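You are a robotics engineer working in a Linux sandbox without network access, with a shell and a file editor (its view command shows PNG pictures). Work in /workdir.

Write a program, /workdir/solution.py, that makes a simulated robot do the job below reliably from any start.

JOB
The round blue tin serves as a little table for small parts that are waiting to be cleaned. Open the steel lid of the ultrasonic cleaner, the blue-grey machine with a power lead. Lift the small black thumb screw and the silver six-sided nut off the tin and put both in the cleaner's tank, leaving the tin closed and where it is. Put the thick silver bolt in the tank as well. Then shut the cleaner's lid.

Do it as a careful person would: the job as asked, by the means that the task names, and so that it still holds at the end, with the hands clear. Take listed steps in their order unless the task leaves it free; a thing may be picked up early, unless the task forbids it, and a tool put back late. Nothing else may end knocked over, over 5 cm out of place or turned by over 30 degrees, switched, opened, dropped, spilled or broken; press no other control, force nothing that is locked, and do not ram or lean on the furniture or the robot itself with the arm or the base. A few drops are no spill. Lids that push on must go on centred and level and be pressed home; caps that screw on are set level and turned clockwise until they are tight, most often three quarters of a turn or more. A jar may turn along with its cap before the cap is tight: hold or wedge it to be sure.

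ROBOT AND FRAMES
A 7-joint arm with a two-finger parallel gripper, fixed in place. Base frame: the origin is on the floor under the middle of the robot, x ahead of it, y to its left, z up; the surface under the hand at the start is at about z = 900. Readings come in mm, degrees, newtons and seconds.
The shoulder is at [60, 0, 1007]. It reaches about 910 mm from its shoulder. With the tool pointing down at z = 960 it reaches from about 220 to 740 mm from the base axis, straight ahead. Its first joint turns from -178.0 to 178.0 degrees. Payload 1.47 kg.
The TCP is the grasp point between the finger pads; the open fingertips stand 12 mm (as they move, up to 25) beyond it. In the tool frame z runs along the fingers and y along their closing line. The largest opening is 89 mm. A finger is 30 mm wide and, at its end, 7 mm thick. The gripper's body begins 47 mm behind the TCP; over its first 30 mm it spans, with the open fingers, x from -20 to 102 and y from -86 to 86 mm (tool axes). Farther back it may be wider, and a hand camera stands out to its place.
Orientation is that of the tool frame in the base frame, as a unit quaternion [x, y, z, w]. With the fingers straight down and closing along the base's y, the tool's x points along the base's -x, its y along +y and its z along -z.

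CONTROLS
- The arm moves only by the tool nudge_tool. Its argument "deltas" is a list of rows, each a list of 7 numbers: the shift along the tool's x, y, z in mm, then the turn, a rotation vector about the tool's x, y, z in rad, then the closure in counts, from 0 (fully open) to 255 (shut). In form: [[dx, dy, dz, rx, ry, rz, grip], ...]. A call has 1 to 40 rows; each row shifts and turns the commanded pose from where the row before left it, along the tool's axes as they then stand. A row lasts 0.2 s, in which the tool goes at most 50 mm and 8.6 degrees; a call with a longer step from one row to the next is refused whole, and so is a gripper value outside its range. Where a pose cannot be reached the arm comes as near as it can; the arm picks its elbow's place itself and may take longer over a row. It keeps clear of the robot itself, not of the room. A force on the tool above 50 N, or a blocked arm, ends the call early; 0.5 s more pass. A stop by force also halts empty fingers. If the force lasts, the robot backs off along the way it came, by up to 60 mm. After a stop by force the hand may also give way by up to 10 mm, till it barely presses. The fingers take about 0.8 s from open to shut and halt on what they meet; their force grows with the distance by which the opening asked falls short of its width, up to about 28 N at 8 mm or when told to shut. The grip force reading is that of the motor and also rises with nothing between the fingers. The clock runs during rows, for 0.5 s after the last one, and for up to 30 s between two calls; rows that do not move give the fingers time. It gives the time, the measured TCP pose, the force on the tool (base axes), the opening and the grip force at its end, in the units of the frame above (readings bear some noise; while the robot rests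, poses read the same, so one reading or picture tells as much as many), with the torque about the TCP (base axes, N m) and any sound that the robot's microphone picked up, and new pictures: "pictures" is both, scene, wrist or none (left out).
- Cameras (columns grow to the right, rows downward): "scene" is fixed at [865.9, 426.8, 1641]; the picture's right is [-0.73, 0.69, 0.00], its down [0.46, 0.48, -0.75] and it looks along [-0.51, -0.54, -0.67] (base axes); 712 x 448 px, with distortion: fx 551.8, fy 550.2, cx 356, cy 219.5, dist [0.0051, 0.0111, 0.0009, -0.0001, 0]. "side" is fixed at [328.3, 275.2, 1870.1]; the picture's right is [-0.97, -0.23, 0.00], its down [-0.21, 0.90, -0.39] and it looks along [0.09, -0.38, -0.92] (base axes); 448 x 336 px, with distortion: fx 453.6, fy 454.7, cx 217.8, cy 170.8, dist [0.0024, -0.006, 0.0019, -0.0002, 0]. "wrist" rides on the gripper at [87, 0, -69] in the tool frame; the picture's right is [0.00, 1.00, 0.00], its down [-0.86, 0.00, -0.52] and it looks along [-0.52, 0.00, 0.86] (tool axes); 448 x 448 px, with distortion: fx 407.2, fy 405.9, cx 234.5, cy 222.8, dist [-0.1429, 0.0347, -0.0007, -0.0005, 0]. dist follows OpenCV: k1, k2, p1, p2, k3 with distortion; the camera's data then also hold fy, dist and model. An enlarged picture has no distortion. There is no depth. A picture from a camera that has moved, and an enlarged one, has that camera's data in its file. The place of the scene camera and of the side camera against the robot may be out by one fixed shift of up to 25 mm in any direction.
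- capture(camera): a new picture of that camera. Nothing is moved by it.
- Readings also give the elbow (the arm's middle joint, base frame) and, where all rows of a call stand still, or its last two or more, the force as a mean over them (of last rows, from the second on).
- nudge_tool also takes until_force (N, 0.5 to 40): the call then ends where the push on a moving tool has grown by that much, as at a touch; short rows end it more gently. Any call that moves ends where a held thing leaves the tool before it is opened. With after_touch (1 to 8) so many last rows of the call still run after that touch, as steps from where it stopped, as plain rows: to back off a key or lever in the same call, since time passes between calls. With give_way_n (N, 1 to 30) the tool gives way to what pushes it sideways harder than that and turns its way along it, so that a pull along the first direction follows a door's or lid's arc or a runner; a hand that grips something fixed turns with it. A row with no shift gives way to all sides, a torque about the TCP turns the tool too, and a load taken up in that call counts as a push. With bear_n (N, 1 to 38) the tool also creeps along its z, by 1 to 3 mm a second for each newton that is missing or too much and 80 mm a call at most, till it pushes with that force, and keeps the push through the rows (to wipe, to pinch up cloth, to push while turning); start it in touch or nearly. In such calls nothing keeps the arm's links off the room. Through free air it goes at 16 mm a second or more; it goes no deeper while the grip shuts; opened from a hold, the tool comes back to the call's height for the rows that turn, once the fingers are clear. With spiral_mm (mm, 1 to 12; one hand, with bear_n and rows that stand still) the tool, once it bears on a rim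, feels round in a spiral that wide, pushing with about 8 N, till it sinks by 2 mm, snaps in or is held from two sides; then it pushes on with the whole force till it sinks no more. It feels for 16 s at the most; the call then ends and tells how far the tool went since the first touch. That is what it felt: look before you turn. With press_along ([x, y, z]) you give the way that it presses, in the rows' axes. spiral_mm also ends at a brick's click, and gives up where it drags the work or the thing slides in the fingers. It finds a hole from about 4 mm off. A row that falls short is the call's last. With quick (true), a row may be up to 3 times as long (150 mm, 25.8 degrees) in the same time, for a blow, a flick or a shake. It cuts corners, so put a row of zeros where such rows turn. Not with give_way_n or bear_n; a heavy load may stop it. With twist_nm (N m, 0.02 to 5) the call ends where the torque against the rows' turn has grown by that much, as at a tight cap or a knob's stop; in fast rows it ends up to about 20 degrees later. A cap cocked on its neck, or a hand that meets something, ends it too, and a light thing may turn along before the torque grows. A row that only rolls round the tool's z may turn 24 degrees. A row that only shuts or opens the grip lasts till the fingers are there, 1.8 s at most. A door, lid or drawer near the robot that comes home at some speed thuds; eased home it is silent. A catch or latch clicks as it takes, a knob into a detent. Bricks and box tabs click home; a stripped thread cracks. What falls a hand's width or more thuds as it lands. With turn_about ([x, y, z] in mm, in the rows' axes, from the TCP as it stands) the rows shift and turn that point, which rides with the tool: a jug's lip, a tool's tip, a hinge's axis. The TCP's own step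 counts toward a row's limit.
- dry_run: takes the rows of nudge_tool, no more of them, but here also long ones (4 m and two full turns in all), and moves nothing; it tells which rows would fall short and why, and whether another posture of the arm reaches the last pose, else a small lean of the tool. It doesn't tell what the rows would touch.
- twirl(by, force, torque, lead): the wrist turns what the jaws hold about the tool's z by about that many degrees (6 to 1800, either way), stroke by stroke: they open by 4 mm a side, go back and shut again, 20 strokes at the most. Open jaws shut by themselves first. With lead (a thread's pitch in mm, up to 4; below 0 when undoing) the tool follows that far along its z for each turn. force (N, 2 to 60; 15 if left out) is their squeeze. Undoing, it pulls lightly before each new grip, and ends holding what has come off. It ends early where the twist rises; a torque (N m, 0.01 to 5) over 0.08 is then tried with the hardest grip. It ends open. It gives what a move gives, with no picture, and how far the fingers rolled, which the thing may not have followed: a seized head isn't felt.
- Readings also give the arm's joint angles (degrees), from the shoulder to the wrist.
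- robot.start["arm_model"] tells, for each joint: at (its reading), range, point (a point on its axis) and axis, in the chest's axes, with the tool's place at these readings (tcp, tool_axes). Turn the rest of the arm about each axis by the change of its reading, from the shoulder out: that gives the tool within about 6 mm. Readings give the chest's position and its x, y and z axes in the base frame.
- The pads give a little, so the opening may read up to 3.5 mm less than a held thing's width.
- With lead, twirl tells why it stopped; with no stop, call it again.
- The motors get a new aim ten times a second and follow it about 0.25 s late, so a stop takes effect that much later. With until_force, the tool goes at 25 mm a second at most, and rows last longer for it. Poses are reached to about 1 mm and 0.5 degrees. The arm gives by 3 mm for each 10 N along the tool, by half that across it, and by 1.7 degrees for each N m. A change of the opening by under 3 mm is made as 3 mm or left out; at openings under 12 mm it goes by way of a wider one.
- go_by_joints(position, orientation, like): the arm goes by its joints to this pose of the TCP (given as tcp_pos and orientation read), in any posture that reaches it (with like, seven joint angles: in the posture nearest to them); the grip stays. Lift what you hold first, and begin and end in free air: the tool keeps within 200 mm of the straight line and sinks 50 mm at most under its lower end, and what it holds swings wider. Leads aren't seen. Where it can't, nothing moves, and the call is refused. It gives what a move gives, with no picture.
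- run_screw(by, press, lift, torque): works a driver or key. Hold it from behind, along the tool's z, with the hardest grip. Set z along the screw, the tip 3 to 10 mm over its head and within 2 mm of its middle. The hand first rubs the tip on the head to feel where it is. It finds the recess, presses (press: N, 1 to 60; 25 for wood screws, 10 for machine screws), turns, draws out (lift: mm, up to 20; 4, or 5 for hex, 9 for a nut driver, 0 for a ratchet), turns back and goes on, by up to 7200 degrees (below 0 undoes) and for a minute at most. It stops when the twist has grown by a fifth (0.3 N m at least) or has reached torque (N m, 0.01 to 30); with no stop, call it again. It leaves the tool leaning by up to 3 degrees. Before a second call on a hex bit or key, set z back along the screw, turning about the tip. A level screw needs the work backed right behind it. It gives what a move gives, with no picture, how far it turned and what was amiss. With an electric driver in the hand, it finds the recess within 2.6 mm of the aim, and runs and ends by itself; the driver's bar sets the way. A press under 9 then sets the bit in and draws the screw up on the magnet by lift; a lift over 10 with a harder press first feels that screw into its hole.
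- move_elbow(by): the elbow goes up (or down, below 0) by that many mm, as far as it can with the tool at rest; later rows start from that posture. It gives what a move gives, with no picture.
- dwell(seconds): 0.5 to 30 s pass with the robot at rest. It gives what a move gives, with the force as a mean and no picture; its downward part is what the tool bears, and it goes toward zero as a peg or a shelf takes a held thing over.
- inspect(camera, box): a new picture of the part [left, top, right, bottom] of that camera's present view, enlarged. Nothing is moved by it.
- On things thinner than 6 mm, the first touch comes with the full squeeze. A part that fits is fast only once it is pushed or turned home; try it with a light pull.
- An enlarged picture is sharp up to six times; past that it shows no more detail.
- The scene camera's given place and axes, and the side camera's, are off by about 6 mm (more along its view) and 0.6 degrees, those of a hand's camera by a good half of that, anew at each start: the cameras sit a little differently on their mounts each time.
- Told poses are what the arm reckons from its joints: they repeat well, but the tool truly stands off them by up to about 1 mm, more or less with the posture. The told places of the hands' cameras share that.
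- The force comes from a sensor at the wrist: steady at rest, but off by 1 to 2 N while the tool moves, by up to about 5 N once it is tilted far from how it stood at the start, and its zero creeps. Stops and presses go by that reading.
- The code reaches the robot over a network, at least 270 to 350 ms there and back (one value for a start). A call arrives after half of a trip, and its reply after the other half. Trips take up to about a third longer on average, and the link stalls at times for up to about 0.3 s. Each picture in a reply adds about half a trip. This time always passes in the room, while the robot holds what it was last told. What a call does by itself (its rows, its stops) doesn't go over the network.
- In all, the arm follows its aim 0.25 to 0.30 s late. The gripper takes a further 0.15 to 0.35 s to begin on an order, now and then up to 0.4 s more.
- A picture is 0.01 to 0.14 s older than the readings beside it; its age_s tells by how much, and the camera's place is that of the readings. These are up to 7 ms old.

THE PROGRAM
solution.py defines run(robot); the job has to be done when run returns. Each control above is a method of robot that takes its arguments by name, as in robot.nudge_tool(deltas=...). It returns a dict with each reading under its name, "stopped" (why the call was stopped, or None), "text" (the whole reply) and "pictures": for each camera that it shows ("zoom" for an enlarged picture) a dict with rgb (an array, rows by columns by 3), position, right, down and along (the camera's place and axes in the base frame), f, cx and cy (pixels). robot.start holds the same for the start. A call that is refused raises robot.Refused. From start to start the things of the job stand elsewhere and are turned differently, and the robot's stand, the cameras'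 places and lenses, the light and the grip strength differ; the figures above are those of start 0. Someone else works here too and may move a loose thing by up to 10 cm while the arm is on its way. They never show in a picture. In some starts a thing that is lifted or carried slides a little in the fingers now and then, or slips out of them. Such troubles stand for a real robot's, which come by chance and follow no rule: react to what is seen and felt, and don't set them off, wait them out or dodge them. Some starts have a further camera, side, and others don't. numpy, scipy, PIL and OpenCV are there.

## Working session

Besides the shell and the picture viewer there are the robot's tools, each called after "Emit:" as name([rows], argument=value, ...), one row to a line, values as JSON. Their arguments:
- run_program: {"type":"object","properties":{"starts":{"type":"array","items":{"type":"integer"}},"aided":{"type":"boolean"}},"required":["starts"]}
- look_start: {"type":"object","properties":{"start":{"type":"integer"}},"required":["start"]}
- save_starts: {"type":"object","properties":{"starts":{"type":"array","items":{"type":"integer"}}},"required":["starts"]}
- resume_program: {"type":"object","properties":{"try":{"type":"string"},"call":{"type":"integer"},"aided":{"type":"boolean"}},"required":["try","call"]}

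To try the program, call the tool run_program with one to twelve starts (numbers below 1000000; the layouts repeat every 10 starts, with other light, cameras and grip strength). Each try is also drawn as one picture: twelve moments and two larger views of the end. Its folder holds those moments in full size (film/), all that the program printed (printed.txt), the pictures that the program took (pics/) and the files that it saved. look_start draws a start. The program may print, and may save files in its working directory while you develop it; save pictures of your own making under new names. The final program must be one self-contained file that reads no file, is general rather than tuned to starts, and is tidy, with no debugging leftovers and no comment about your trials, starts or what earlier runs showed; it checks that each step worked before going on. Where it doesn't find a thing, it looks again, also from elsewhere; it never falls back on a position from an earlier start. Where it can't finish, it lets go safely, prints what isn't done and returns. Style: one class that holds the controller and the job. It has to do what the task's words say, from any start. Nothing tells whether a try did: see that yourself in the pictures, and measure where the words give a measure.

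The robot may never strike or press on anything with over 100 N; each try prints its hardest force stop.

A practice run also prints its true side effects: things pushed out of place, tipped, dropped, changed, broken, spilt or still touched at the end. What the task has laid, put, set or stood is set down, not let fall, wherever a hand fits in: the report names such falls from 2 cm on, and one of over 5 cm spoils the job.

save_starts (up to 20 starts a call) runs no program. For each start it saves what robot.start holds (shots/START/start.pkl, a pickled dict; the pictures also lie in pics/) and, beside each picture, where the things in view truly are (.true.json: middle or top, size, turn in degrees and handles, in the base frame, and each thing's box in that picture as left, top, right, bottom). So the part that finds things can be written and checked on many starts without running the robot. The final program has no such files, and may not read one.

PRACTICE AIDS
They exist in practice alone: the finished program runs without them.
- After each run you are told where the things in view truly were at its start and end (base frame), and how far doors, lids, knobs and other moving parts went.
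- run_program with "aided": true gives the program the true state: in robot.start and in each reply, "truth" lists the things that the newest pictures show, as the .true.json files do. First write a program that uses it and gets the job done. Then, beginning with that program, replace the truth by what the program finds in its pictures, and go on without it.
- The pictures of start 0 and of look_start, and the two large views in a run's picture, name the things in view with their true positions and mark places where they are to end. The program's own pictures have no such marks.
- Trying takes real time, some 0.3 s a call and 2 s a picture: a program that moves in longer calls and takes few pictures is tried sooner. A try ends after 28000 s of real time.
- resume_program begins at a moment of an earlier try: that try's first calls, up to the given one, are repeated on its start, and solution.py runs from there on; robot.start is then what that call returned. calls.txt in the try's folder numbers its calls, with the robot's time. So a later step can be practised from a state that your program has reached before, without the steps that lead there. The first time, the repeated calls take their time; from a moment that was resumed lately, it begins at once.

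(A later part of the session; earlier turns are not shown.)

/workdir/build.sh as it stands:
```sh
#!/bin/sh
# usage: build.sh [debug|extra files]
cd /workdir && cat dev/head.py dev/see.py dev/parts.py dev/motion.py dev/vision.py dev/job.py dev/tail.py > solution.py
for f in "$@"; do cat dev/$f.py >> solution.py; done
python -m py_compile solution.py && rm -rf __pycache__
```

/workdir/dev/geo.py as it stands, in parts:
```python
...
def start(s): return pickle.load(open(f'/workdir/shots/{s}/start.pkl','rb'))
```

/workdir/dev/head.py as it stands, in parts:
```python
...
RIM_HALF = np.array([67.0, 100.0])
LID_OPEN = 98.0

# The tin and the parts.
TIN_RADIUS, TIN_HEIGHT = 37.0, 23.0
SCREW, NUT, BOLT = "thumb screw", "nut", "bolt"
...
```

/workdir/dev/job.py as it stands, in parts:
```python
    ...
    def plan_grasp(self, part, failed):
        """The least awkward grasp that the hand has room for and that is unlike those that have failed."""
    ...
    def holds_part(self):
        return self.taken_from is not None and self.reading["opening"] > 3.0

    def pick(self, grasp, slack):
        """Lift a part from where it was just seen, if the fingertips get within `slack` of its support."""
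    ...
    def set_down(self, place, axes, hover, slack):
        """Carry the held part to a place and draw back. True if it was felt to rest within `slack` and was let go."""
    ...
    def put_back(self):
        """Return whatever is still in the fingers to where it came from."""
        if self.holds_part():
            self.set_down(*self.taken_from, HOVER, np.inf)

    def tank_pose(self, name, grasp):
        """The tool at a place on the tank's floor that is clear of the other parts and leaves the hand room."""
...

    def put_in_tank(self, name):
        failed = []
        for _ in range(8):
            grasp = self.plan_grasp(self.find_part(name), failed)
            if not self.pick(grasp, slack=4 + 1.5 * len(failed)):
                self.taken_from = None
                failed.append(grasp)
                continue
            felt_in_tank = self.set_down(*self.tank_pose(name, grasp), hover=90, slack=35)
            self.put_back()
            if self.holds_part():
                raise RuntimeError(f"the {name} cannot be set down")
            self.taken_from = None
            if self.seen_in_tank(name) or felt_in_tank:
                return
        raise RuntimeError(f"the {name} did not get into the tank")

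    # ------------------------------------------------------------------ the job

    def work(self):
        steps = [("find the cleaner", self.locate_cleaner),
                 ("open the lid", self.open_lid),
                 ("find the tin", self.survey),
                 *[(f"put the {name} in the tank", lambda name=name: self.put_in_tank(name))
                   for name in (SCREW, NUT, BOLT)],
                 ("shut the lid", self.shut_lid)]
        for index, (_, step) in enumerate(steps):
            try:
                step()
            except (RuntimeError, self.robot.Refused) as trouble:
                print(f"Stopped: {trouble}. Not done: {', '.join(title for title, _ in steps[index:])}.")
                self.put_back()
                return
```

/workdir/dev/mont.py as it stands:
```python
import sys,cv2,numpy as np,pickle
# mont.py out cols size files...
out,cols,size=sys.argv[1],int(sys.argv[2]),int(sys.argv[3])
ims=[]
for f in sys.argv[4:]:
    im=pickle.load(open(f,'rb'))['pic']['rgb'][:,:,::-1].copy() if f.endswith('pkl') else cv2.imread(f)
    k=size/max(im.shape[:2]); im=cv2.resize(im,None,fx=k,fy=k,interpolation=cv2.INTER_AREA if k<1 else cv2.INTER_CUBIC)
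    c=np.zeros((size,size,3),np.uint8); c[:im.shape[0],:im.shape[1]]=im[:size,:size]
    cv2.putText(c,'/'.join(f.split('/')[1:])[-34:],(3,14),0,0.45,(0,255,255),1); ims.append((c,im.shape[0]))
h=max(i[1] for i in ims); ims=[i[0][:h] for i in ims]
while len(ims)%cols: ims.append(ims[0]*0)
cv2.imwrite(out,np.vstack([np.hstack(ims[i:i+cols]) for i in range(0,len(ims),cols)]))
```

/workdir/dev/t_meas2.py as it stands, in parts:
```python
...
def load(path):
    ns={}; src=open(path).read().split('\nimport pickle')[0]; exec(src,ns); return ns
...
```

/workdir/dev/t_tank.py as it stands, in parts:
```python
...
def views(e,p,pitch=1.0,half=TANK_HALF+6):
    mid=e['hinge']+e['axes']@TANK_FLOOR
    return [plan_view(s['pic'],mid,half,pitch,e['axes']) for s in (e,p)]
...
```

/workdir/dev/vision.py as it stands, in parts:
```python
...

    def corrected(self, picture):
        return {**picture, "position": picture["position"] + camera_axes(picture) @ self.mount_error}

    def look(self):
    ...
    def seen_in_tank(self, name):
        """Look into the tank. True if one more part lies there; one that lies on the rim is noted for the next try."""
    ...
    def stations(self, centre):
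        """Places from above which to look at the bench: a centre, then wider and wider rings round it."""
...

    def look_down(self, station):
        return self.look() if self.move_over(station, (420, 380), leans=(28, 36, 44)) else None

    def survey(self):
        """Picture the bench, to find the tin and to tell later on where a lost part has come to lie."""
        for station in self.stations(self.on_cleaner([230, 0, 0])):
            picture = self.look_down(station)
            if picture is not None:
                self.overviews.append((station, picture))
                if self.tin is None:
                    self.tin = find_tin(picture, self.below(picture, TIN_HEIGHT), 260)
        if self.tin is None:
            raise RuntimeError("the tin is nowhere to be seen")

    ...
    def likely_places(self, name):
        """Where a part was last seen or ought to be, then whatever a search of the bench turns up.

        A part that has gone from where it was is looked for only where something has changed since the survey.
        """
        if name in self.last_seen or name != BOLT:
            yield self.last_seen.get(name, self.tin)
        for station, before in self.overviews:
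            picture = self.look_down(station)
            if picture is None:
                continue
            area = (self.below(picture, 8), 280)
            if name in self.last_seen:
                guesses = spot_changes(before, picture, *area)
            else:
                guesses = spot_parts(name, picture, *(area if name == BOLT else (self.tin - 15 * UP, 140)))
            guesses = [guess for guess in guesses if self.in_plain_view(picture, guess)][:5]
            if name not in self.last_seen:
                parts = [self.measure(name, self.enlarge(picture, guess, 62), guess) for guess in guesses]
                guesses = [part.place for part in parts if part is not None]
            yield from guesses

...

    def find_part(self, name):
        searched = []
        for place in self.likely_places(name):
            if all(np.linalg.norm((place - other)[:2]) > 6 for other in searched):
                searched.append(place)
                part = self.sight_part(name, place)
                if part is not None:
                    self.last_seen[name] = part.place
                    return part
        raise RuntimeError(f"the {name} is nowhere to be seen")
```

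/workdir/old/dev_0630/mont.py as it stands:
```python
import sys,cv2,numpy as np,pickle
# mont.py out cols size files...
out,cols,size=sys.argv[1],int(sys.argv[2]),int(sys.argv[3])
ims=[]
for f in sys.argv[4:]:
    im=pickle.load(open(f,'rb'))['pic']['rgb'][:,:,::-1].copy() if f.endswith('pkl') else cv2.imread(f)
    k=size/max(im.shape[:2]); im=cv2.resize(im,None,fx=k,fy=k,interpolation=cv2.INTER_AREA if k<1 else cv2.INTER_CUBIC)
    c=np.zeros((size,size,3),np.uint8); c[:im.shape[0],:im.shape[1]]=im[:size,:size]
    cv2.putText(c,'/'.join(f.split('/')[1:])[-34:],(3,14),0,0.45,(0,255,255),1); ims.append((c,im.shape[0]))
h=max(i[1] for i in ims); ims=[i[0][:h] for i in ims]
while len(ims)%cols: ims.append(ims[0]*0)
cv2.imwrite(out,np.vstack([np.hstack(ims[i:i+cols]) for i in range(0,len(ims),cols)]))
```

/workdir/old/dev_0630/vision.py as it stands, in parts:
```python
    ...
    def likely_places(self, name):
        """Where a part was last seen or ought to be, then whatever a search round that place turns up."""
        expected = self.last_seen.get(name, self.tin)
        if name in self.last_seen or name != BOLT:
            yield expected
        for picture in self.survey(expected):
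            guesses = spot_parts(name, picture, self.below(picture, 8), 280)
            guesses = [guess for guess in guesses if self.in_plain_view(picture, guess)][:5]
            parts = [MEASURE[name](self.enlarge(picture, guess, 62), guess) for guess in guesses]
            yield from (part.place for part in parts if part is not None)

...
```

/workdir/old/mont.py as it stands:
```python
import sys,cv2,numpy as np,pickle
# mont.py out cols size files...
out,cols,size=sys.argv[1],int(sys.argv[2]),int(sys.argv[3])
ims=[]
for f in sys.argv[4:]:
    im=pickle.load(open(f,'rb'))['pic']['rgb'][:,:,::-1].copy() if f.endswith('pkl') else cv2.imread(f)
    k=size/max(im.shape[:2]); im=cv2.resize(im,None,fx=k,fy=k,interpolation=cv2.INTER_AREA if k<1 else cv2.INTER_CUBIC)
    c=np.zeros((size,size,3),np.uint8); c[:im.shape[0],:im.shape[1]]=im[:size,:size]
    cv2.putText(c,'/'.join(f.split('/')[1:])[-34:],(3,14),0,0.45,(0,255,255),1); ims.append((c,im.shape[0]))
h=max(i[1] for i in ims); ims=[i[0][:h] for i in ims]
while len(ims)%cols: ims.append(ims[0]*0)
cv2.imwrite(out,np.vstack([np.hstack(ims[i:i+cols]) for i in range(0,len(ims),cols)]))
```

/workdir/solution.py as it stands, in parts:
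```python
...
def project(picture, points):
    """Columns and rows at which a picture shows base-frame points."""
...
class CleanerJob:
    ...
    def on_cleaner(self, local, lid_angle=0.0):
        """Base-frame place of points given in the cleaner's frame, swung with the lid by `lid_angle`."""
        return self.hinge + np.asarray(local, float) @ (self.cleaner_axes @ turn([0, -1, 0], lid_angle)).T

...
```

```bash
cd /workdir; sed -n '7,60p' runs/020_start56/log.txt | cut -c1-170
```

```text
90 #17 survey -> None [493.4, -424.5, 923.0][[230, 0], [416, -1], [345, -199], [115, -199], [115, 199], [345, 199], [230, -440], [230, 440]]
97 #21 sight_part thumb screw [493.4, -424.5, 923.0] -> <[483.1, -435.5, 945.0] h22 n24 hd0 obs2> 
97 #21 plan_grasp <[483.1, -435.5, 945.0] h22 n24 hd0 obs2> n0 -> <G [483.1, -435.5, 948.5] z[0.0, 0.0, -1.0] hd315 w16 sh0> 
109 #21 unwind [482.3, -436.0, 1008.8] z[0.0, -0.01, -1.0] -> True [-45, 27, -1, 74, 0, 78, -1]
115 #21 feel_down [483.1, -435.5, 948.5] z[0.0, 0.0, -1.0] -> -0.5 
118 #21 set_jaws 0.0 -> 16.3 
120 #21 pick <G [483.1, -435.5, 948.5] z[0.0, 0.0, -1.0] hd315 w16 sh0> -> True 
120 #21 tank_pose thumb screw <G [483.1, -435.5, 948.5] z[0.0, 0.0, -1.0] hd315 w16 sh0> -> ([320.8, -263.9, 986.0] z[-0.0, -0.0, -1.0]) 
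123 #21 set_down [320.8, -263.9, 986.0] z[-0.0, -0.0, -1.0] -> False 
128 #22 seen_in_tank thumb screw -> False area 0
132 #24 sight_part thumb screw [483.1, -435.5, 945.0] -> None 
  changes 1 [[488, -443], [184, -294], [233, -371], [234, -236], [410, -110]]
138 #27 sight_part thumb screw [487.9, -443.0, 908.0] -> None 
142 #29 sight_part thumb screw [232.9, -371.0, 908.0] -> None 
149 #31 sight_part thumb screw [409.9, -110.0, 908.0] -> None 
  changes 2 [[479, -430]]
158 #34 sight_part thumb screw [478.9, -430.4, 908.0] -> None 
  changes 3 [[494, -425], [175, -561]]
164 #37 sight_part thumb screw [494.1, -425.3, 908.0] -> None 
169 #39 sight_part thumb screw [175.1, -561.3, 908.0] -> None 
  changes 4 [[185, -296], [494, -442], [24, -352]]
177 #42 sight_part thumb screw [184.6, -296.4, 908.0] -> <[182.8, -296.9, 912.0] h12 n24 hd0 obs1> 
177 #42 plan_grasp <[182.8, -296.9, 912.0] h12 n24 hd0 obs1> n0 -> <G [180.4, -299.3, 928.1] z[0.15, 0.15, -0.98] hd225 w16 sh0> 
192 #42 unwind [180.2, -299.0, 987.3] z[0.15, 0.15, -0.98] -> True [-124, -34, 40, 135, 30, 82, 37]
196 #42 feel_down [180.4, -299.3, 928.1] z[0.15, 0.15, -0.98] -> 7.5 
198 #42 pick <G [180.4, -299.3, 928.1] z[0.15, 0.15, -0.98] hd225 w16 sh0> -> False 
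205 #44 sight_part thumb screw [182.8, -296.9, 912.0] -> <[183.1, -297.1, 912.0] h12 n24 hd0 obs1> 
205 #44 plan_grasp <[183.1, -297.1, 912.0] h12 n24 hd0 obs1> n1 -> <G [181.4, -303.1, 929.1] z[0.09, 0.33, -0.94] hd255 w16 sh0> 
221 #44 unwind [182.0, -302.3, 988.4] z[0.08, 0.33, -0.94] -> True [-83, -14, 7, 127, 11, 85, 26]
223 #44 feel_down [181.4, -303.1, 929.1] z[0.09, 0.33, -0.94] -> 29.3 
225 #44 pick <G [181.4, -303.1, 929.1] z[0.09, 0.33, -0.94] hd255 w16 sh0> -> False 
232 #46 sight_part thumb screw [183.1, -297.1, 912.0] -> <[182.7, -297.3, 912.0] h12 n24 hd0 obs1> 
232 #46 plan_grasp <[182.7, -297.3, 912.0] h12 n24 hd0 obs1> n2 -> <G [174.0, -306.0, 927.3] z[0.1, 0.1, -0.99] hd225 w16 sh-10> 
248 #46 unwind [173.8, -306.2, 987.1] z[0.1, 0.1, -0.99] -> True [-123, -35, 40, 136, 28, 79, 38]
252 #46 feel_down [174.0, -306.0, 927.3] z[0.1, 0.1, -0.99] -> 6.5 
255 #46 set_jaws 0.0 -> 5.3 
257 #46 pick <G [174.0, -306.0, 927.3] z[0.1, 0.1, -0.99] hd225 w16 sh-10> -> True 
257 #46 tank_pose thumb screw <G [174.0, -306.0, 927.3] z[0.1, 0.1, -0.99] hd225 w16 sh-10> -> ([320.8, -263.9, 986.0] z[-0.0, -0.0, -1.0]) 
268 #46 feel_down [320.8, -263.9, 986.0] z[-0.0, -0.0, -1.0] -> 11.5 
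272 #46 set_down [320.8, -263.9, 986.0] z[-0.0, -0.0, -1.0] -> True 
277 #47 seen_in_tank thumb screw -> True area 401
283 #51 sight_part nut [495.2, -424.2, 923.0] -> <[508.8, -409.8, 927.0] h4 n36 hd-16 obs1> 
283 #51 plan_grasp <[508.8, -409.8, 927.0] h4 n36 hd-16 obs1> n0 -> <G [508.8, -409.8, 948.5] z[0.0, 0.0, -1.0] hd-16 w16 sh0> 
295 #51 unwind [508.0, -410.7, 1009.4] z[-0.01, 0.0, -1.0] -> True [-42, 27, 0, 73, 0, 80, -26]
301 #51 feel_down [508.8, -409.8, 948.5] z[0.0, 0.0, -1.0] -> -0.6 
304 #51 set_jaws 0.0 -> 16.3 
306 #51 pick <G [508.8, -409.8, 948.5] z[0.0, 0.0, -1.0] hd-16 w16 sh0> -> True 
306 #51 tank_pose nut <G [508.8, -409.8, 948.5] z[0.0, 0.0, -1.0] hd-16 w16 sh0> -> ([362.2, -223.1, 984.8] z[0.22, 0.22, -0.95]) 
315 #51 feel_down [362.2, -223.1, 984.8] z[0.22, 0.22, -0.95] -> 9.0 
319 #51 set_down [362.2, -223.1, 984.8] z[0.22, 0.22, -0.95] -> True 
325 #52 seen_in_tank nut -> True area 813
350 #72 sight_part bolt [253.1, -463.7, 908.0] -> <[251.9, -466.5, 906.7] h6.7 n12 hd-146 obs1> 
350 #72 plan_grasp <[251.9, -466.5, 906.7] h6.7 n12 hd-146 obs1> n0 -> <G [251.9, -466.5, 925.5] z[0.0, 0.0, -1.0] hd-146 w10 sh0> 
365 #72 feel_down [251.9, -466.5, 925.5] z[0.0, 0.0, -1.0] -> -0.2 
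```

```bash
cd /workdir; sed -n '27,60p' runs/020_start46/log.txt | cut -c1-170; cd runs/020_start46; python ../../dev/mont.py ../../m.png 4 330 035_enlarge.pkl 037_enlarge.pkl 042_enlarge.pkl 044_enlarge.pkl 049_enlarge.pkl 038_look.pkl 054_look.pkl 056_enlarge.pkl
```

```text
182 #27 seen_in_tank nut -> True area 870
192 #35 sight_part bolt [249.0, -469.4, 908.0] -> <[252.9, -465.7, 906.7] h6.7 n12 hd-145 obs1> 
192 #35 plan_grasp <[252.9, -465.7, 906.7] h6.7 n12 hd-145 obs1> n0 -> <G [252.9, -465.7, 925.5] z[0.0, 0.0, -1.0] hd-145 w10 sh0> 
207 #35 feel_down [252.9, -465.7, 925.5] z[0.0, 0.0, -1.0] -> 0.3 
210 #35 set_jaws 0.0 -> 0.0 
214 #35 pick <G [252.9, -465.7, 925.5] z[0.0, 0.0, -1.0] hd-145 w10 sh0> -> False 
220 #37 sight_part bolt [252.9, -465.7, 906.7] -> None 
  changes 1 [[295, -247], [488, -445], [352, -190], [234, -242], [244, -462], [275, -450]]
227 #40 sight_part bolt [488.3, -444.8, 908.0] -> None 
231 #42 sight_part bolt [244.3, -461.8, 908.0] -> None 
233 #44 sight_part bolt [275.3, -449.8, 908.0] -> None 
  changes 2 [[478, -432], [292, -453], [587, -264], [613, -273], [292, -524], [540, -228], [529, -201]]
241 #47 sight_part bolt [477.8, -431.7, 908.0] -> None 
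245 #49 sight_part bolt [291.8, -452.7, 908.0] -> None 
249 #51 sight_part bolt [586.8, -263.7, 908.0] -> None 
252 #53 sight_part bolt [612.8, -272.7, 908.0] -> None 
259 #57 sight_part bolt [291.8, -523.7, 908.0] -> <[281.1, -561.5, 906.7] h6.7 n12 hd-174 obs1> 
259 #57 plan_grasp <[281.1, -561.5, 906.7] h6.7 n12 hd-174 obs1> n1 -> <G [281.1, -561.5, 925.5] z[0.0, 0.0, -1.0] hd6 w10 sh0> 
271 #57 unwind [280.9, -562.1, 985.0] z[0.0, -0.01, -1.0] -> True [-68, 26, -1, 80, 1, 74, -75]
276 #57 feel_down [281.1, -561.5, 925.5] z[0.0, 0.0, -1.0] -> 0.6 
279 #57 set_jaws 0.0 -> 9.6 
281 #57 pick <G [281.1, -561.5, 925.5] z[0.0, 0.0, -1.0] hd6 w10 sh0> -> True 
281 #57 tank_pose bolt <G [281.1, -561.5, 925.5] z[0.0, 0.0, -1.0] hd6 w10 sh0> -> ([329.1, -228.1, 986.0] z[0.0, 0.0, -1.0]) 
292 #57 feel_down [329.1, -228.1, 986.0] z[0.0, 0.0, -1.0] -> 1.0 
296 #57 set_down [329.1, -228.1, 986.0] z[0.0, 0.0, -1.0] -> True 
301 #58 seen_in_tank bolt -> True area 1894
310 #58 set_jaws 0.0 -> 24.1 
  arc end F [-5.8, -0.6, -0.7] 24.1
325 #58 swing_lid 0.0 -> None felt 0 [-17, -4, -23, 93, -1, 100, 4]
329 #59 measure_lid -> 1.5 Traceback (most recent call last):
  File "/workdir/runs/020_start46/../../dev/mont.py", line 6, in <module>
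    im=pickle.load(open(f,'rb'))['pic']['rgb'][:,:,::-1].copy() if f.endswith('pkl') else cv2.imread(f)
                   ~~~~^^^^^^^^
FileNotFoundError: [Errno 2] No such file or directory: '056_enlarge.pkl'
```

View /workdir/m.png

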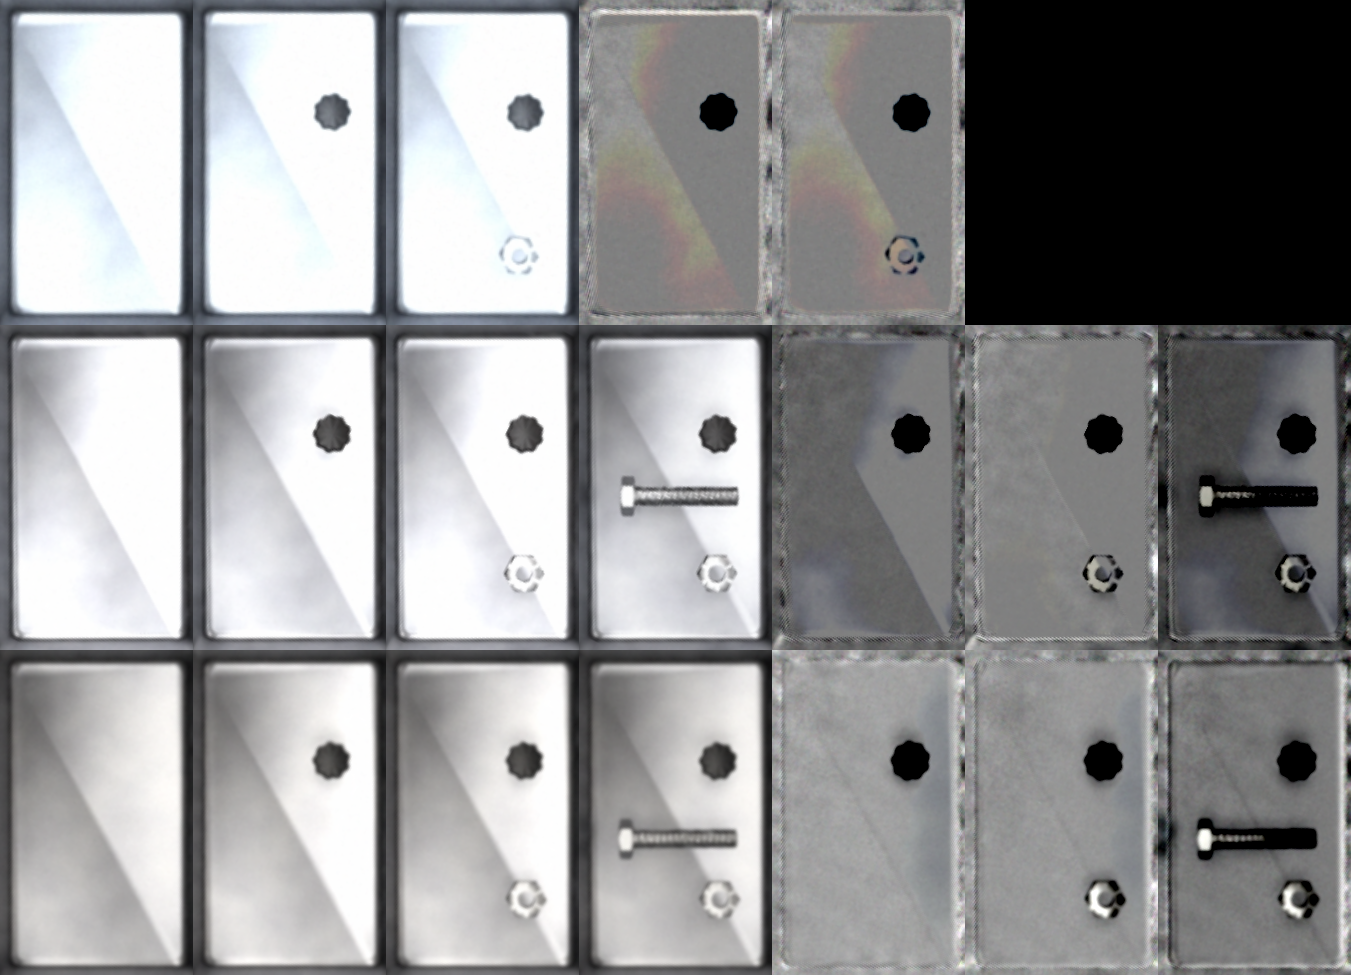

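```bash
cd /workdir/runs/020_start46; ls *.pkl | tail -32 | tr '\n' ' '; python - <<'E'
import pickle,cv2,numpy as np
exec(open('/workdir/solution.py').read().split('import pickle, time')[0])
ims=[]
for f in ('chg01.pkl','chg02.pkl'):
    b,p,mid,half=pickle.load(open(f,'rb'))
    for s in (b,p):
        im=s['rgb'][:,:,::-1].copy()
        for pt in ([281,-561,906],[292,-524,908]):
            c,r=project(s,np.array(pt,float)); cv2.circle(im,(int(c),int(r)),20,(0,0,255),1)
        ims.append(im)
cv2.imwrite('/workdir/m.png',np.vstack([np.hstack(ims[:2]),np.hstack(ims[2:])]))
E
```

```text
030_enlarge.pkl 031_enlarge.pkl 032_enlarge.pkl 033_enlarge.pkl 034_look.pkl 035_enlarge.pkl 036_look.pkl 037_enlarge.pkl 038_look.pkl 039_look.pkl 040_enlarge.pkl 041_look.pkl 042_enlarge.pkl 043_look.pkl 044_enlarge.pkl 045_look.pkl 046_look.pkl 047_enlarge.pkl 048_look.pkl 049_enlarge.pkl 050_look.pkl 051_enlarge.pkl 052_look.pkl 053_enlarge.pkl 054_look.pkl 055_enlarge.pkl 056_look.pkl 057_enlarge.pkl 058_look.pkl 059_look.pkl chg01.pkl chg02.pkl 
```

View /workdir/m.png

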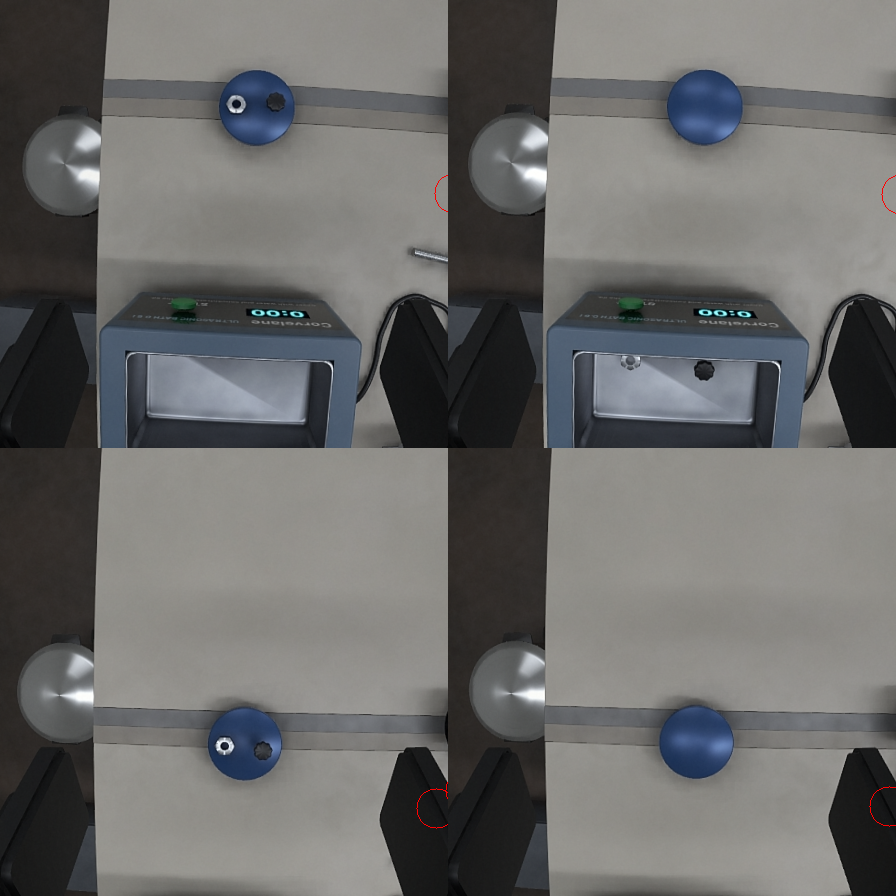

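```bash
cd /workdir; cp -r dev old/dev_0900; python - <<'E'
j=open('dev/job.py').read()
old=j[j.index("    def put_in_tank("):j.index("    # ------------------------------------------------------------------ the job")]
new='''    def put_in_tank(self, name):
        """Find a part, lift it and set it down in the tank; start over if it is missed or lost on the way."""
        failed = []
        for _ in range(8):
            grasp, felt_in_tank = self.plan_grasp(self.find_part(name), failed), False
            if self.pick(grasp, slack=4 + 1.5 * len(failed)):
                felt_in_tank = self.set_down(*self.tank_pose(name, grasp), hover=90, slack=35)
                self.put_back()
                if self.holds_part():
                    raise RuntimeError(f"the {name} cannot be set down")
            else:
                failed.append(grasp)
            self.taken_from = None
            if self.seen_in_tank(name) or felt_in_tank:
                return
        raise RuntimeError(f"the {name} did not get into the tank")

'''
j=j.replace(old,new)
j=j.replace('''    def work(self):
''','''    def work(self):
        """Do the steps in their order; if one cannot be done, let go and tell what is left."""
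''')
open('dev/job.py','w').write(j)
v=open('dev/vision.py').read()
old=v[v.index("        if name in self.last_seen or name != BOLT:"):v.index("            picture = self.look_down(station)\n            if picture is None")]
new='''        expected = self.last_seen.get(name, self.tin)
        if name in self.last_seen or name != BOLT:
            yield expected
        for station, before in sorted(self.overviews, key=lambda view: np.linalg.norm(view[0] - expected)):
'''
v=v.replace(old,new)
v=v.replace("self.stations(self.on_cleaner([230, 0, 0]))","self.stations(self.on_cleaner(WORK_AREA))")
v=v.replace('''    def look_down(self, station):
''','''    def look_down(self, station):
        """A wide view of the bench from above a station, or None if the hand cannot get there."""
''')
v=v.replace('''    def find_part(self, name):
''','''    def find_part(self, name):
        """Look closely at one likely place after another until the part is found."""
''')
v=v.replace('''    def corrected(self, picture):
''','''    def corrected(self, picture):
        """A wrist picture with the camera's place put right for the error of its mount."""
''')
open('dev/vision.py','w').write(v)
h=open('dev/head.py').read()
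h=h.replace("LID_OPEN = 98.0\n","LID_OPEN = 98.0\nWORK_AREA = np.array([230.0, 0.0, 0.0])           # the bench before the cleaner, where searches begin\n")
open('dev/head.py','w').write(h)
E
./build.sh; python - <<'E'
import re,ast
s=open('/workdir/solution.py').read()
print(len(s.splitlines()), max(map(len,s.splitlines())))
t=ast.parse(s)
names=[n.name for n in ast.walk(t) if isinstance(n,ast.FunctionDef)]+[x.id for n in t.body if isinstance(n,ast.Assign) for tg in n.targets for x in ast.walk(tg) if isinstance(x,ast.Name)]
print('unused',[n for n in names if len(re.findall(r'\b'+n+r'\b',s))<2])
print([ (i+1) for i,l in enumerate(s.splitlines()) if re.search(r'print|open\(|pickle|truth|start \d|trial',l)])
print([m.start() and s[:m.start()].count('\n') for m in re.finditer(r'\n\n\n\n',s)])
print([(s[:m.start()].count('\n')+2) for m in re.finditer(r'[^\n]\n\n?(def |class )',s)])
E
grep -n "trial" solution.py | cut -c1-100
```

```text
949 119
unused ['run', '__init__']
[631, 632, 633, 636, 638, 639, 943]
[87]
[51, 93, 172, 356, 946]
631:        trials = np.array(list(product((-1, 0, 1), (-1, 0, 1), np.arange(-15, 16, 1.5), np.arang
632:        axes = Rotation.from_euler("z", heading + trials[:, 3], degrees=True).as_matrix()
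633:        best = lid_contrast(picture, seen + trials[:, :3] - axes @ KNOB_TOP, axes, 1.2).sum(axis
636:        camera_high = np.clip(trials[best, 2], -7, 7)
638:        self.bench_z += trials[best, 2] - camera_high
639:        self.heading, self.cleaner_axes = heading + trials[best, 3], axes[best]
```

```bash
cd /workdir; sed -i 's/\btrials\b/options/g' dev/vision.py; python - <<'E'
for f,pre in (('head',''),('see','\n\n'),('parts','\n\n'),('motion','\n\n'),('vision','\n'),('job','\n'),('tail','\n\n')):
    s=open(f'/workdir/dev/{f}.py').read().strip('\n')
    open(f'/workdir/dev/{f}.py','w').write(pre+s+'\n')
E
./build.sh; python - <<'E'
import re
s=open('/workdir/solution.py').read()
print(len(s.splitlines()), max(map(len,s.splitlines())))
print([s[:m.start()].count('\n') for m in re.finditer(r'\n\n\n\n',s)])
L=s.splitlines()
for m in re.finditer(r'[^\n]\n\n?(def |class )',s): i=s[:m.start()].count('\n'); print(i,L[i][:60])
E
sed -n 612,645p solution.py; tail -25 solution.py
```

```text
949 119
[]
49 # ----------------------------------------------------------
90 # ----------------------------------------------------------
169 # ----------------------------------------------------------
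        raise RuntimeError("the cleaner is nowhere to be seen")

    def measure_cleaner(self, knob, heading):
        """Fix the cleaner's pose, and with it how the wrist camera sits on its mount. True if that worked.

        An error of the mount turns with the hand while the knob stays put, so views at three headings part the two.
        """
        top, views = knob + KNOB_TOP - KNOB, []
        for offset in (-80, 80, 0):
            if not self.move_over(top, CLOSE_VIEW, headings=(offset, 0.7 * offset)):
                return False
            picture = self.look()
            views.append((picture, find_knob(self.enlarge(picture, top, 45), top)))
        if any(seen is None for _, seen in views):
            return False
        terms = np.vstack([np.c_[np.eye(2), -camera_axes(picture)[:2, :2]] for picture, _ in views])
        solution, misfit = np.linalg.lstsq(terms, np.concatenate([seen[:2] for _, seen in views]), rcond=None)[:2]

        picture, seen = views[-1]
        options = np.array(list(product((-1, 0, 1), (-1, 0, 1), np.arange(-15, 16, 1.5), np.arange(-4, 4, 0.2))))
        axes = Rotation.from_euler("z", heading + options[:, 3], degrees=True).as_matrix()
        best = lid_contrast(picture, seen + options[:, :3] - axes @ KNOB_TOP, axes, 1.2).sum(axis=1).argmax()
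        if misfit[0] > 4:
            return False
        camera_high = np.clip(options[best, 2], -7, 7)
        self.mount_error = np.r_[solution[2:], 0] - camera_high * UP @ camera_axes(picture)
        self.bench_z += options[best, 2] - camera_high
        self.heading, self.cleaner_axes = heading + options[best, 3], axes[best]
        self.hinge = np.r_[solution[:2], self.bench_z + HINGE_HEIGHT + KNOB_TOP[2]] - self.cleaner_axes @ KNOB_TOP
        return True

    def measure_lid(self):
        """The angle at which the lid's outline fits best, near the angle at which it was let go if it fits there."""
        if not self.move_over(self.on_cleaner([80, 0, 0]), (340, 300)):
            if self.seen_in_tank(name) or felt_in_tank:
                return
        raise RuntimeError(f"the {name} did not get into the tank")

    # ------------------------------------------------------------------ the job

    def work(self):
        """Do the steps in their order; if one cannot be done, let go and tell what is left."""
        steps = [("find the cleaner", self.locate_cleaner),
                 ("open the lid", self.open_lid),
                 ("find the tin", self.survey),
                 *[(f"put the {name} in the tank", lambda name=name: self.put_in_tank(name))
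                   for name in (SCREW, NUT, BOLT)],
                 ("shut the lid", self.shut_lid)]
        for index, (_, step) in enumerate(steps):
            try:
                step()
            except (RuntimeError, self.robot.Refused) as trouble:
                print(f"Stopped: {trouble}. Not done: {', '.join(title for title, _ in steps[index:])}.")
                self.put_back()
                return


def run(robot):
    CleanerJob(robot).work()
```

```bash
cd /workdir; python - <<'E'
v=open('dev/vision.py').read()
v=v.replace("""rcond=None)[:2]

        picture, seen = views[-1]
""","""rcond=None)[:2]
        if misfit[0] > 4:
            return False

        # The lid's outline round the knob gives the heading, and its size gives the height.
        picture, seen = views[-1]
""").replace(""".sum(axis=1).argmax()
        if misfit[0] > 4:
            return False
""",""".sum(axis=1).argmax()
""")
open('dev/vision.py','w').write(v)
E
./build.sh; sed -n 626,642p solution.py; ./build.sh dbg stress
```

```text
            return False
        terms = np.vstack([np.c_[np.eye(2), -camera_axes(picture)[:2, :2]] for picture, _ in views])
        solution, misfit = np.linalg.lstsq(terms, np.concatenate([seen[:2] for _, seen in views]), rcond=None)[:2]
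        if misfit[0] > 4:
            return False

        # The lid's outline round the knob gives the heading, and its size gives the height.
        picture, seen = views[-1]
        options = np.array(list(product((-1, 0, 1), (-1, 0, 1), np.arange(-15, 16, 1.5), np.arange(-4, 4, 0.2))))
        axes = Rotation.from_euler("z", heading + options[:, 3], degrees=True).as_matrix()
        best = lid_contrast(picture, seen + options[:, :3] - axes @ KNOB_TOP, axes, 1.2).sum(axis=1).argmax()
        camera_high = np.clip(options[best, 2], -7, 7)
        self.mount_error = np.r_[solution[2:], 0] - camera_high * UP @ camera_axes(picture)
        self.bench_z += options[best, 2] - camera_high
        self.heading, self.cleaner_axes = heading + options[best, 3], axes[best]
        self.hinge = np.r_[solution[:2], self.bench_z + HINGE_HEIGHT + KNOB_TOP[2]] - self.cleaner_axes @ KNOB_TOP
        return True
```

Emit:
run_program(starts=[101,103,104,108], aided=true)

```text
start 101: the program ran to its end; ended at 465 s after 264 calls; force stops 0; side effects: thumb short was dropped, not set down; spare nut was dropped, not set down; small thumb screw was let fall 9 cm into its place; nut was let fall 8 cm into its place; picture: runs/021_start101/film.png
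truly, at the start (base frame, mm): cleaner lid middle [199.0, 432.0, 1030.0], turned to -0.0 degrees (shut 0.0, open 100.0); small thumb screw middle [400.0, 590.0, 936.0], turned 135.0 degrees; nut middle [375.0, 615.0, 927.0], turned 135.0 degrees; bolt middle [496.0, 385.0, 909.0], turned -12.0 degrees; paste wax tin middle [389.0, 601.0, 910.0], turned 135.0 degrees; nuts drawer middle [410.0, 120.0, 1027.0], slid to 0.0 (shut 0.0, open 85.0); washers drawer middle [463.0, 67.0, 1027.0], slid to 0.0 (shut 0.0, open 85.0); shims drawer middle [410.0, 120.0, 982.0], slid to 0.0 (shut 0.0, open 85.0); cleaner plug middle [313.0, 200.0, 952.0], turned 135.0 degrees; studs drawer middle [463.0, 67.0, 982.0], slid to 0.0 (shut 0.0, open 85.0); screws drawer middle [516.0, 14.0, 1027.0], slid to 0.0 (shut 0.0, open 85.0); swivels drawer middle [410.0, 120.0, 937.0], slid to 0.0 (shut 0.0, open 85.0); small parts cabinet middle [460.0, 64.0, 979.0], turned 135.0 degrees; jags drawer middle [463.0, 67.0, 937.0], slid to 0.0 (shut 0.0, open 85.0); springs drawer middle [516.0, 14.0, 982.0], slid to 0.0 (shut 0.0, open 85.0); cleaner lead middle [340.0, 301.0, 914.0]
truly, at the end (base frame, mm): cleaner lid middle [142.0, 375.0, 1097.0], turned to 100.0 degrees (shut 0.0, open 100.0); small thumb screw middle [271.0, 489.0, 906.0], turned 175.0 degrees; cleaner tank middle [198.0, 431.0, 992.0], turned 135.0 degrees; nut middle [174.0, 474.0, 965.0], turned 177.0 degrees; bolt middle [186.0, 430.0, 969.0], turned 48.0 degrees; paste wax tin middle [389.0, 601.0, 910.0], turned 135.0 degrees; cleaner start key middle [219.0, 512.0, 972.0], slid to -0.0 (shut 0.0, open 3.0); cleaner plug middle [313.0, 200.0, 952.0], turned 135.0 degrees; cleaner lead middle [340.0, 302.0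, 914.0]; nuts drawer middle [410.0, 120.0, 1027.0], slid to 0.0 (shut 0.0, open 85.0); shims drawer middle [410.0, 120.0, 982.0], slid to 0.0 (shut 0.0, open 85.0); wax tin lid middle [389.0, 601.0, 919.0], turned 135.0 degrees; swivels drawer middle [410.0, 120.0, 937.0], slid to 0.0 (shut 0.0, open 85.0)
truly, parts that move: cleaner lid turns from 0 (shut) to 100 (open) degrees: -0 at the start, -0 to 100 on the way, 100 at the end; nuts drawer slides from 0 (shut) to 85 (open) mm: 0 at the start, 0 to 0 on the way, 0 at the end; washers drawer slides from 0 (shut) to 85 (open) mm: 0 at the start, 0 to 0 on the way, 0 at the end; shims drawer slides from 0 (shut) to 85 (open) mm: 0 at the start, 0 to 0 on the way, 0 at the end; studs drawer slides from 0 (shut) to 85 (open) mm: 0 at the start, 0 to 0 on the way, 0 at the end; screws drawer slides from 0 (shut) to 85 (open) mm: 0 at the start, 0 to 0 on the way, 0 at the end; swivels drawer slides from 0 (shut) to 85 (open) mm: 0 at the start, 0 to 0 on the way, 0 at the end; jags drawer slides from 0 (shut) to 85 (open) mm: 0 at the start, 0 to 0 on the way, 0 at the end

start 103: the program ran to its end; ended at 594 s after 320 calls; force stops 0; side effects: thumb short was dropped, not set down; spare nut was dropped, not set down; small thumb screw was let fall 12 cm into its place; nut was let fall 9 cm into its place; picture: runs/021_start103/film.png
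truly, at the start (base frame, mm): cleaner lid middle [269.0, 361.0, 1030.0], turned to -0.0 degrees (shut 0.0, open 100.0); small thumb screw middle [471.0, 519.0, 936.0], turned 135.0 degrees; nut middle [445.0, 544.0, 927.0], turned 135.0 degrees; bolt middle [393.0, 593.0, 909.0], turned -11.0 degrees; paste wax tin middle [460.0, 530.0, 910.0], turned 135.0 degrees; nuts drawer middle [481.0, 49.0, 1027.0], slid to 0.0 (shut 0.0, open 85.0); cleaner plug middle [384.0, 129.0, 952.0], turned 135.0 degrees; shims drawer middle [481.0, 49.0, 982.0], slid to 0.0 (shut 0.0, open 85.0); washers drawer middle [534.0, -4.0, 1027.0], slid to 0.0 (shut 0.0, open 85.0); studs drawer middle [534.0, -4.0, 982.0], slid to 0.0 (shut 0.0, open 85.0); swivels drawer middle [481.0, 49.0, 937.0], slid to 0.0 (shut 0.0, open 85.0); screws drawer middle [587.0, -57.0, 1027.0], slid to 0.0 (shut 0.0, open 85.0); small parts cabinet middle [531.0, -7.0, 979.0], turned 135.0 degrees; cleaner lead middle [411.0, 231.0, 914.0]; jags drawer middle [534.0, -4.0, 937.0], slid to 0.0 (shut 0.0, open 85.0); springs drawer middle [587.0, -57.0, 982.0], slid to 0.0 (shut 0.0, open 85.0)
truly, at the end (base frame, mm): cleaner lid middle [213.0, 305.0, 1097.0], turned to 99.2 degrees (shut 0.0, open 100.0); small thumb screw middle [247.0, 528.0, 906.0], turned 69.0 degrees; cleaner tank middle [269.0, 361.0, 992.0], turned 135.0 degrees; nut middle [301.0, 352.0, 965.0], turned -15.0 degrees; bolt middle [264.0, 365.0, 967.0], turned -129.0 degrees; paste wax tin middle [460.0, 531.0, 910.0], turned 135.0 degrees; cleaner start key middle [290.0, 441.0, 972.0], slid to -0.0 (shut 0.0, open 3.0); cleaner plug middle [384.0, 129.0, 952.0], turned 135.0 degrees; cleaner lead middle [411.0, 231.0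, 914.0]; nuts drawer middle [481.0, 49.0, 1027.0], slid to 0.0 (shut 0.0, open 85.0); wax tin lid middle [460.0, 531.0, 919.0], turned 135.0 degrees; shims drawer middle [481.0, 49.0, 982.0], slid to 0.0 (shut 0.0, open 85.0)
truly, parts that move: cleaner lid turns from 0 (shut) to 100 (open) degrees: -0 at the start, -0 to 99.2 on the way, 99.2 at the end; nuts drawer slides from 0 (shut) to 85 (open) mm: 0 at the start, 0 to 0 on the way, 0 at the end; shims drawer slides from 0 (shut) to 85 (open) mm: 0 at the start, 0 to 0 on the way, 0 at the end; washers drawer slides from 0 (shut) to 85 (open) mm: 0 at the start, 0 to 0 on the way, 0 at the end; studs drawer slides from 0 (shut) to 85 (open) mm: 0 at the start, 0 to 0 on the way, 0 at the end; swivels drawer slides from 0 (shut) to 85 (open) mm: 0 at the start, 0 to 0 on the way, 0 at the end; screws drawer slides from 0 (shut) to 85 (open) mm: 0 at the start, 0 to 0 on the way, 0 at the end; jags drawer slides from 0 (shut) to 85 (open) mm: 0 at the start, 0 to 0 on the way, 0 at the end

start 104: the program ran to its end; ended at 824 s after 500 calls; force stops 0; side effects: spare nut on the floor; picture: runs/021_start104/film.png
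truly, at the start (base frame, mm): cleaner lid middle [396.0, 165.0, 1030.0], turned to -0.0 degrees (shut 0.0, open 100.0); small thumb screw middle [650.0, 134.0, 936.0], turned 90.0 degrees; nut middle [650.0, 170.0, 927.0], turned 90.0 degrees; bolt middle [736.0, -4.0, 909.0], turned 166.0 degrees; paste wax tin middle [650.0, 150.0, 910.0], turned 90.0 degrees; nuts drawer middle [325.0, -205.0, 1027.0], slid to 0.0 (shut 0.0, open 85.0); washers drawer middle [325.0, -280.0, 1027.0], slid to 0.0 (shut 0.0, open 85.0); shims drawer middle [325.0, -205.0, 982.0], slid to 0.0 (shut 0.0, open 85.0); screws drawer middle [325.0, -355.0, 1027.0], slid to 0.0 (shut 0.0, open 85.0); studs drawer middle [325.0, -280.0, 982.0], slid to 0.0 (shut 0.0, open 85.0); small parts cabinet middle [321.0, -280.0, 979.0], turned 90.0 degrees; swivels drawer middle [325.0, -205.0, 937.0], slid to 0.0 (shut 0.0, open 85.0); cleaner plug middle [313.0, -80.0, 952.0], turned 90.0 degrees; springs drawer middle [325.0, -355.0, 982.0], slid to 0.0 (shut 0.0, open 85.0); jags drawer middle [325.0, -280.0, 937.0], slid to 0.0 (shut 0.0, open 85.0); pins drawer middle [325.0, -355.0, 937.0], slid to 0.0 (shut 0.0, open 85.0)
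truly, at the end (base frame, mm): cleaner lid middle [316.0, 165.0, 1097.0], turned to 99.4 degrees (shut 0.0, open 100.0); small thumb screw middle [448.0, 146.0, 1038.0], turned 74.0 degrees; cleaner tank middle [395.0, 165.0, 992.0], turned 90.0 degrees; nut middle [775.0, 436.0, 8.0], turned 123.0 degrees; bolt middle [394.0, 167.0, 969.0], turned -179.0 degrees; paste wax tin middle [650.0, 150.0, 910.0], turned 90.0 degrees; cleaner start key middle [467.0, 207.0, 972.0], slid to -0.0 (shut 0.0, open 3.0); cleaner plug middle [313.0, -80.0, 952.0], turned 90.0 degrees; cleaner lead middle [404.0, -27.0, 914.0]; nuts drawer middle [325.0, -205.0, 1027.0], slid to 0.0 (shut 0.0, open 85.0); shims drawer middle [325.0, -205.0, 982.0], slid to 0.0 (shut 0.0, open 85.0); wax tin lid middle [650.0, 150.0, 919.0], turned 90.0 degrees; swivels drawer middle [325.0, -205.0, 937.0], slid to 0.0 (shut 0.0, open 85.0)
truly, parts that move: cleaner lid turns from 0 (shut) to 100 (open) degrees: -0 at the start, -0 to 99.4 on the way, 99.4 at the end; nuts drawer slides from 0 (shut) to 85 (open) mm: 0 at the start, 0 to 0 on the way, 0 at the end; washers drawer slides from 0 (shut) to 85 (open) mm: 0 at the start, 0 to 0 on the way, 0 at the end; shims drawer slides from 0 (shut) to 85 (open) mm: 0 at the start, 0 to 0 on the way, 0 at the end; screws drawer slides from 0 (shut) to 85 (open) mm: 0 at the start, 0 to 0 on the way, 0 at the end; studs drawer slides from 0 (shut) to 85 (open) mm: 0 at the start, 0 to 0 on the way, 0 at the end; swivels drawer slides from 0 (shut) to 85 (open) mm: 0 at the start, 0 to 0 on the way, 0 at the end; springs drawer slides from 0 (shut) to 85 (open) mm: 0 at the start, 0 to 0 on the way, 0 at the end

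start 108: the program ran to its end; ended at 530 s after 263 calls; force stops 0; side effects: thumb short was dropped, not set down; spare screw was dropped, not set down; small thumb screw was let fall 6 cm into its place; bolt was let fall 12 cm into its place; picture: runs/021_start108/film.png
truly, at the start (base frame, mm): cleaner lid middle [397.0, -163.0, 1030.0], turned to -0.0 degrees (shut 0.0, open 100.0); small thumb screw middle [554.0, -365.0, 936.0], turned 45.0 degrees; nut middle [580.0, -340.0, 927.0], turned 45.0 degrees; bolt middle [481.0, -248.0, 909.0], turned -133.0 degrees; paste wax tin middle [566.0, -354.0, 910.0], turned 45.0 degrees; cleaner start key middle [476.0, -184.0, 972.0], slid to -0.0 (shut 0.0, open 3.0)
truly, at the end (base frame, mm): cleaner lid middle [340.0, -107.0, 1097.0], turned to 99.8 degrees (shut 0.0, open 100.0); small thumb screw middle [373.0, -146.0, 969.0], turned -120.0 degrees; cleaner tank middle [396.0, -163.0, 992.0], turned 45.0 degrees; nut middle [440.0, -153.0, 969.0], turned 134.0 degrees; bolt middle [472.0, -206.0, 907.0], turned 22.0 degrees; paste wax tin middle [565.0, -354.0, 910.0], turned 45.0 degrees; cleaner start key middle [476.0, -184.0, 972.0], slid to -0.0 (shut 0.0, open 3.0); cleaner lead middle [266.0, -304.0, 914.0]; wax tin lid middle [565.0, -354.0, 919.0], turned 45.0 degrees; cleaner plug middle [165.0, -278.0, 952.0], turned 45.0 degrees; nylon cleaning brush middle [262.0, -460.0, 908.0], turned 129.0 degrees; nuts drawer middle [85.0, -375.0, 1027.0], slid to 0.0 (shut 0.0, open 85.0); shims drawer middle [85.0, -375.0, 982.0], slid to 0.0 (shut 0.0, open 85.0); swivels drawer middle [85.0, -375.0, 937.0], slid to 0.0 (shut 0.0, open 85.0)
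truly, parts that move: cleaner lid turns from 0 (shut) to 100 (open) degrees: -0 at the start, -0 to 99.8 on the way, 99.8 at the end; cleaner start key slides from 0 (shut) to 3 (open) mm: -0 at the start, -0 to 0.3 on the way, -0 at the end; nuts drawer slides from 0 (shut) to 85 (open) mm: 0 at the start, 0 to 0 on the way, 0 at the end; shims drawer slides from 0 (shut) to 85 (open) mm: 0 at the start, 0 to 0 on the way, 0 at the end; swivels drawer slides from 0 (shut) to 85 (open) mm: 0 at the start, 0 to 0 on the way, 0 at the end; kitchen scale tare button slides from 0 (shut) to 2 (open) mm: -0 at the start, -0 to -0 on the way, -0 at the end; washers drawer slides from 0 (shut) to 85 (open) mm: 0 at the start, 0 to 0 on the way, 0 at the end; studs drawer slides from 0 (shut) to 85 (open) mm: 0 at the start, 0 to 0 on the way, 0 at the end
```

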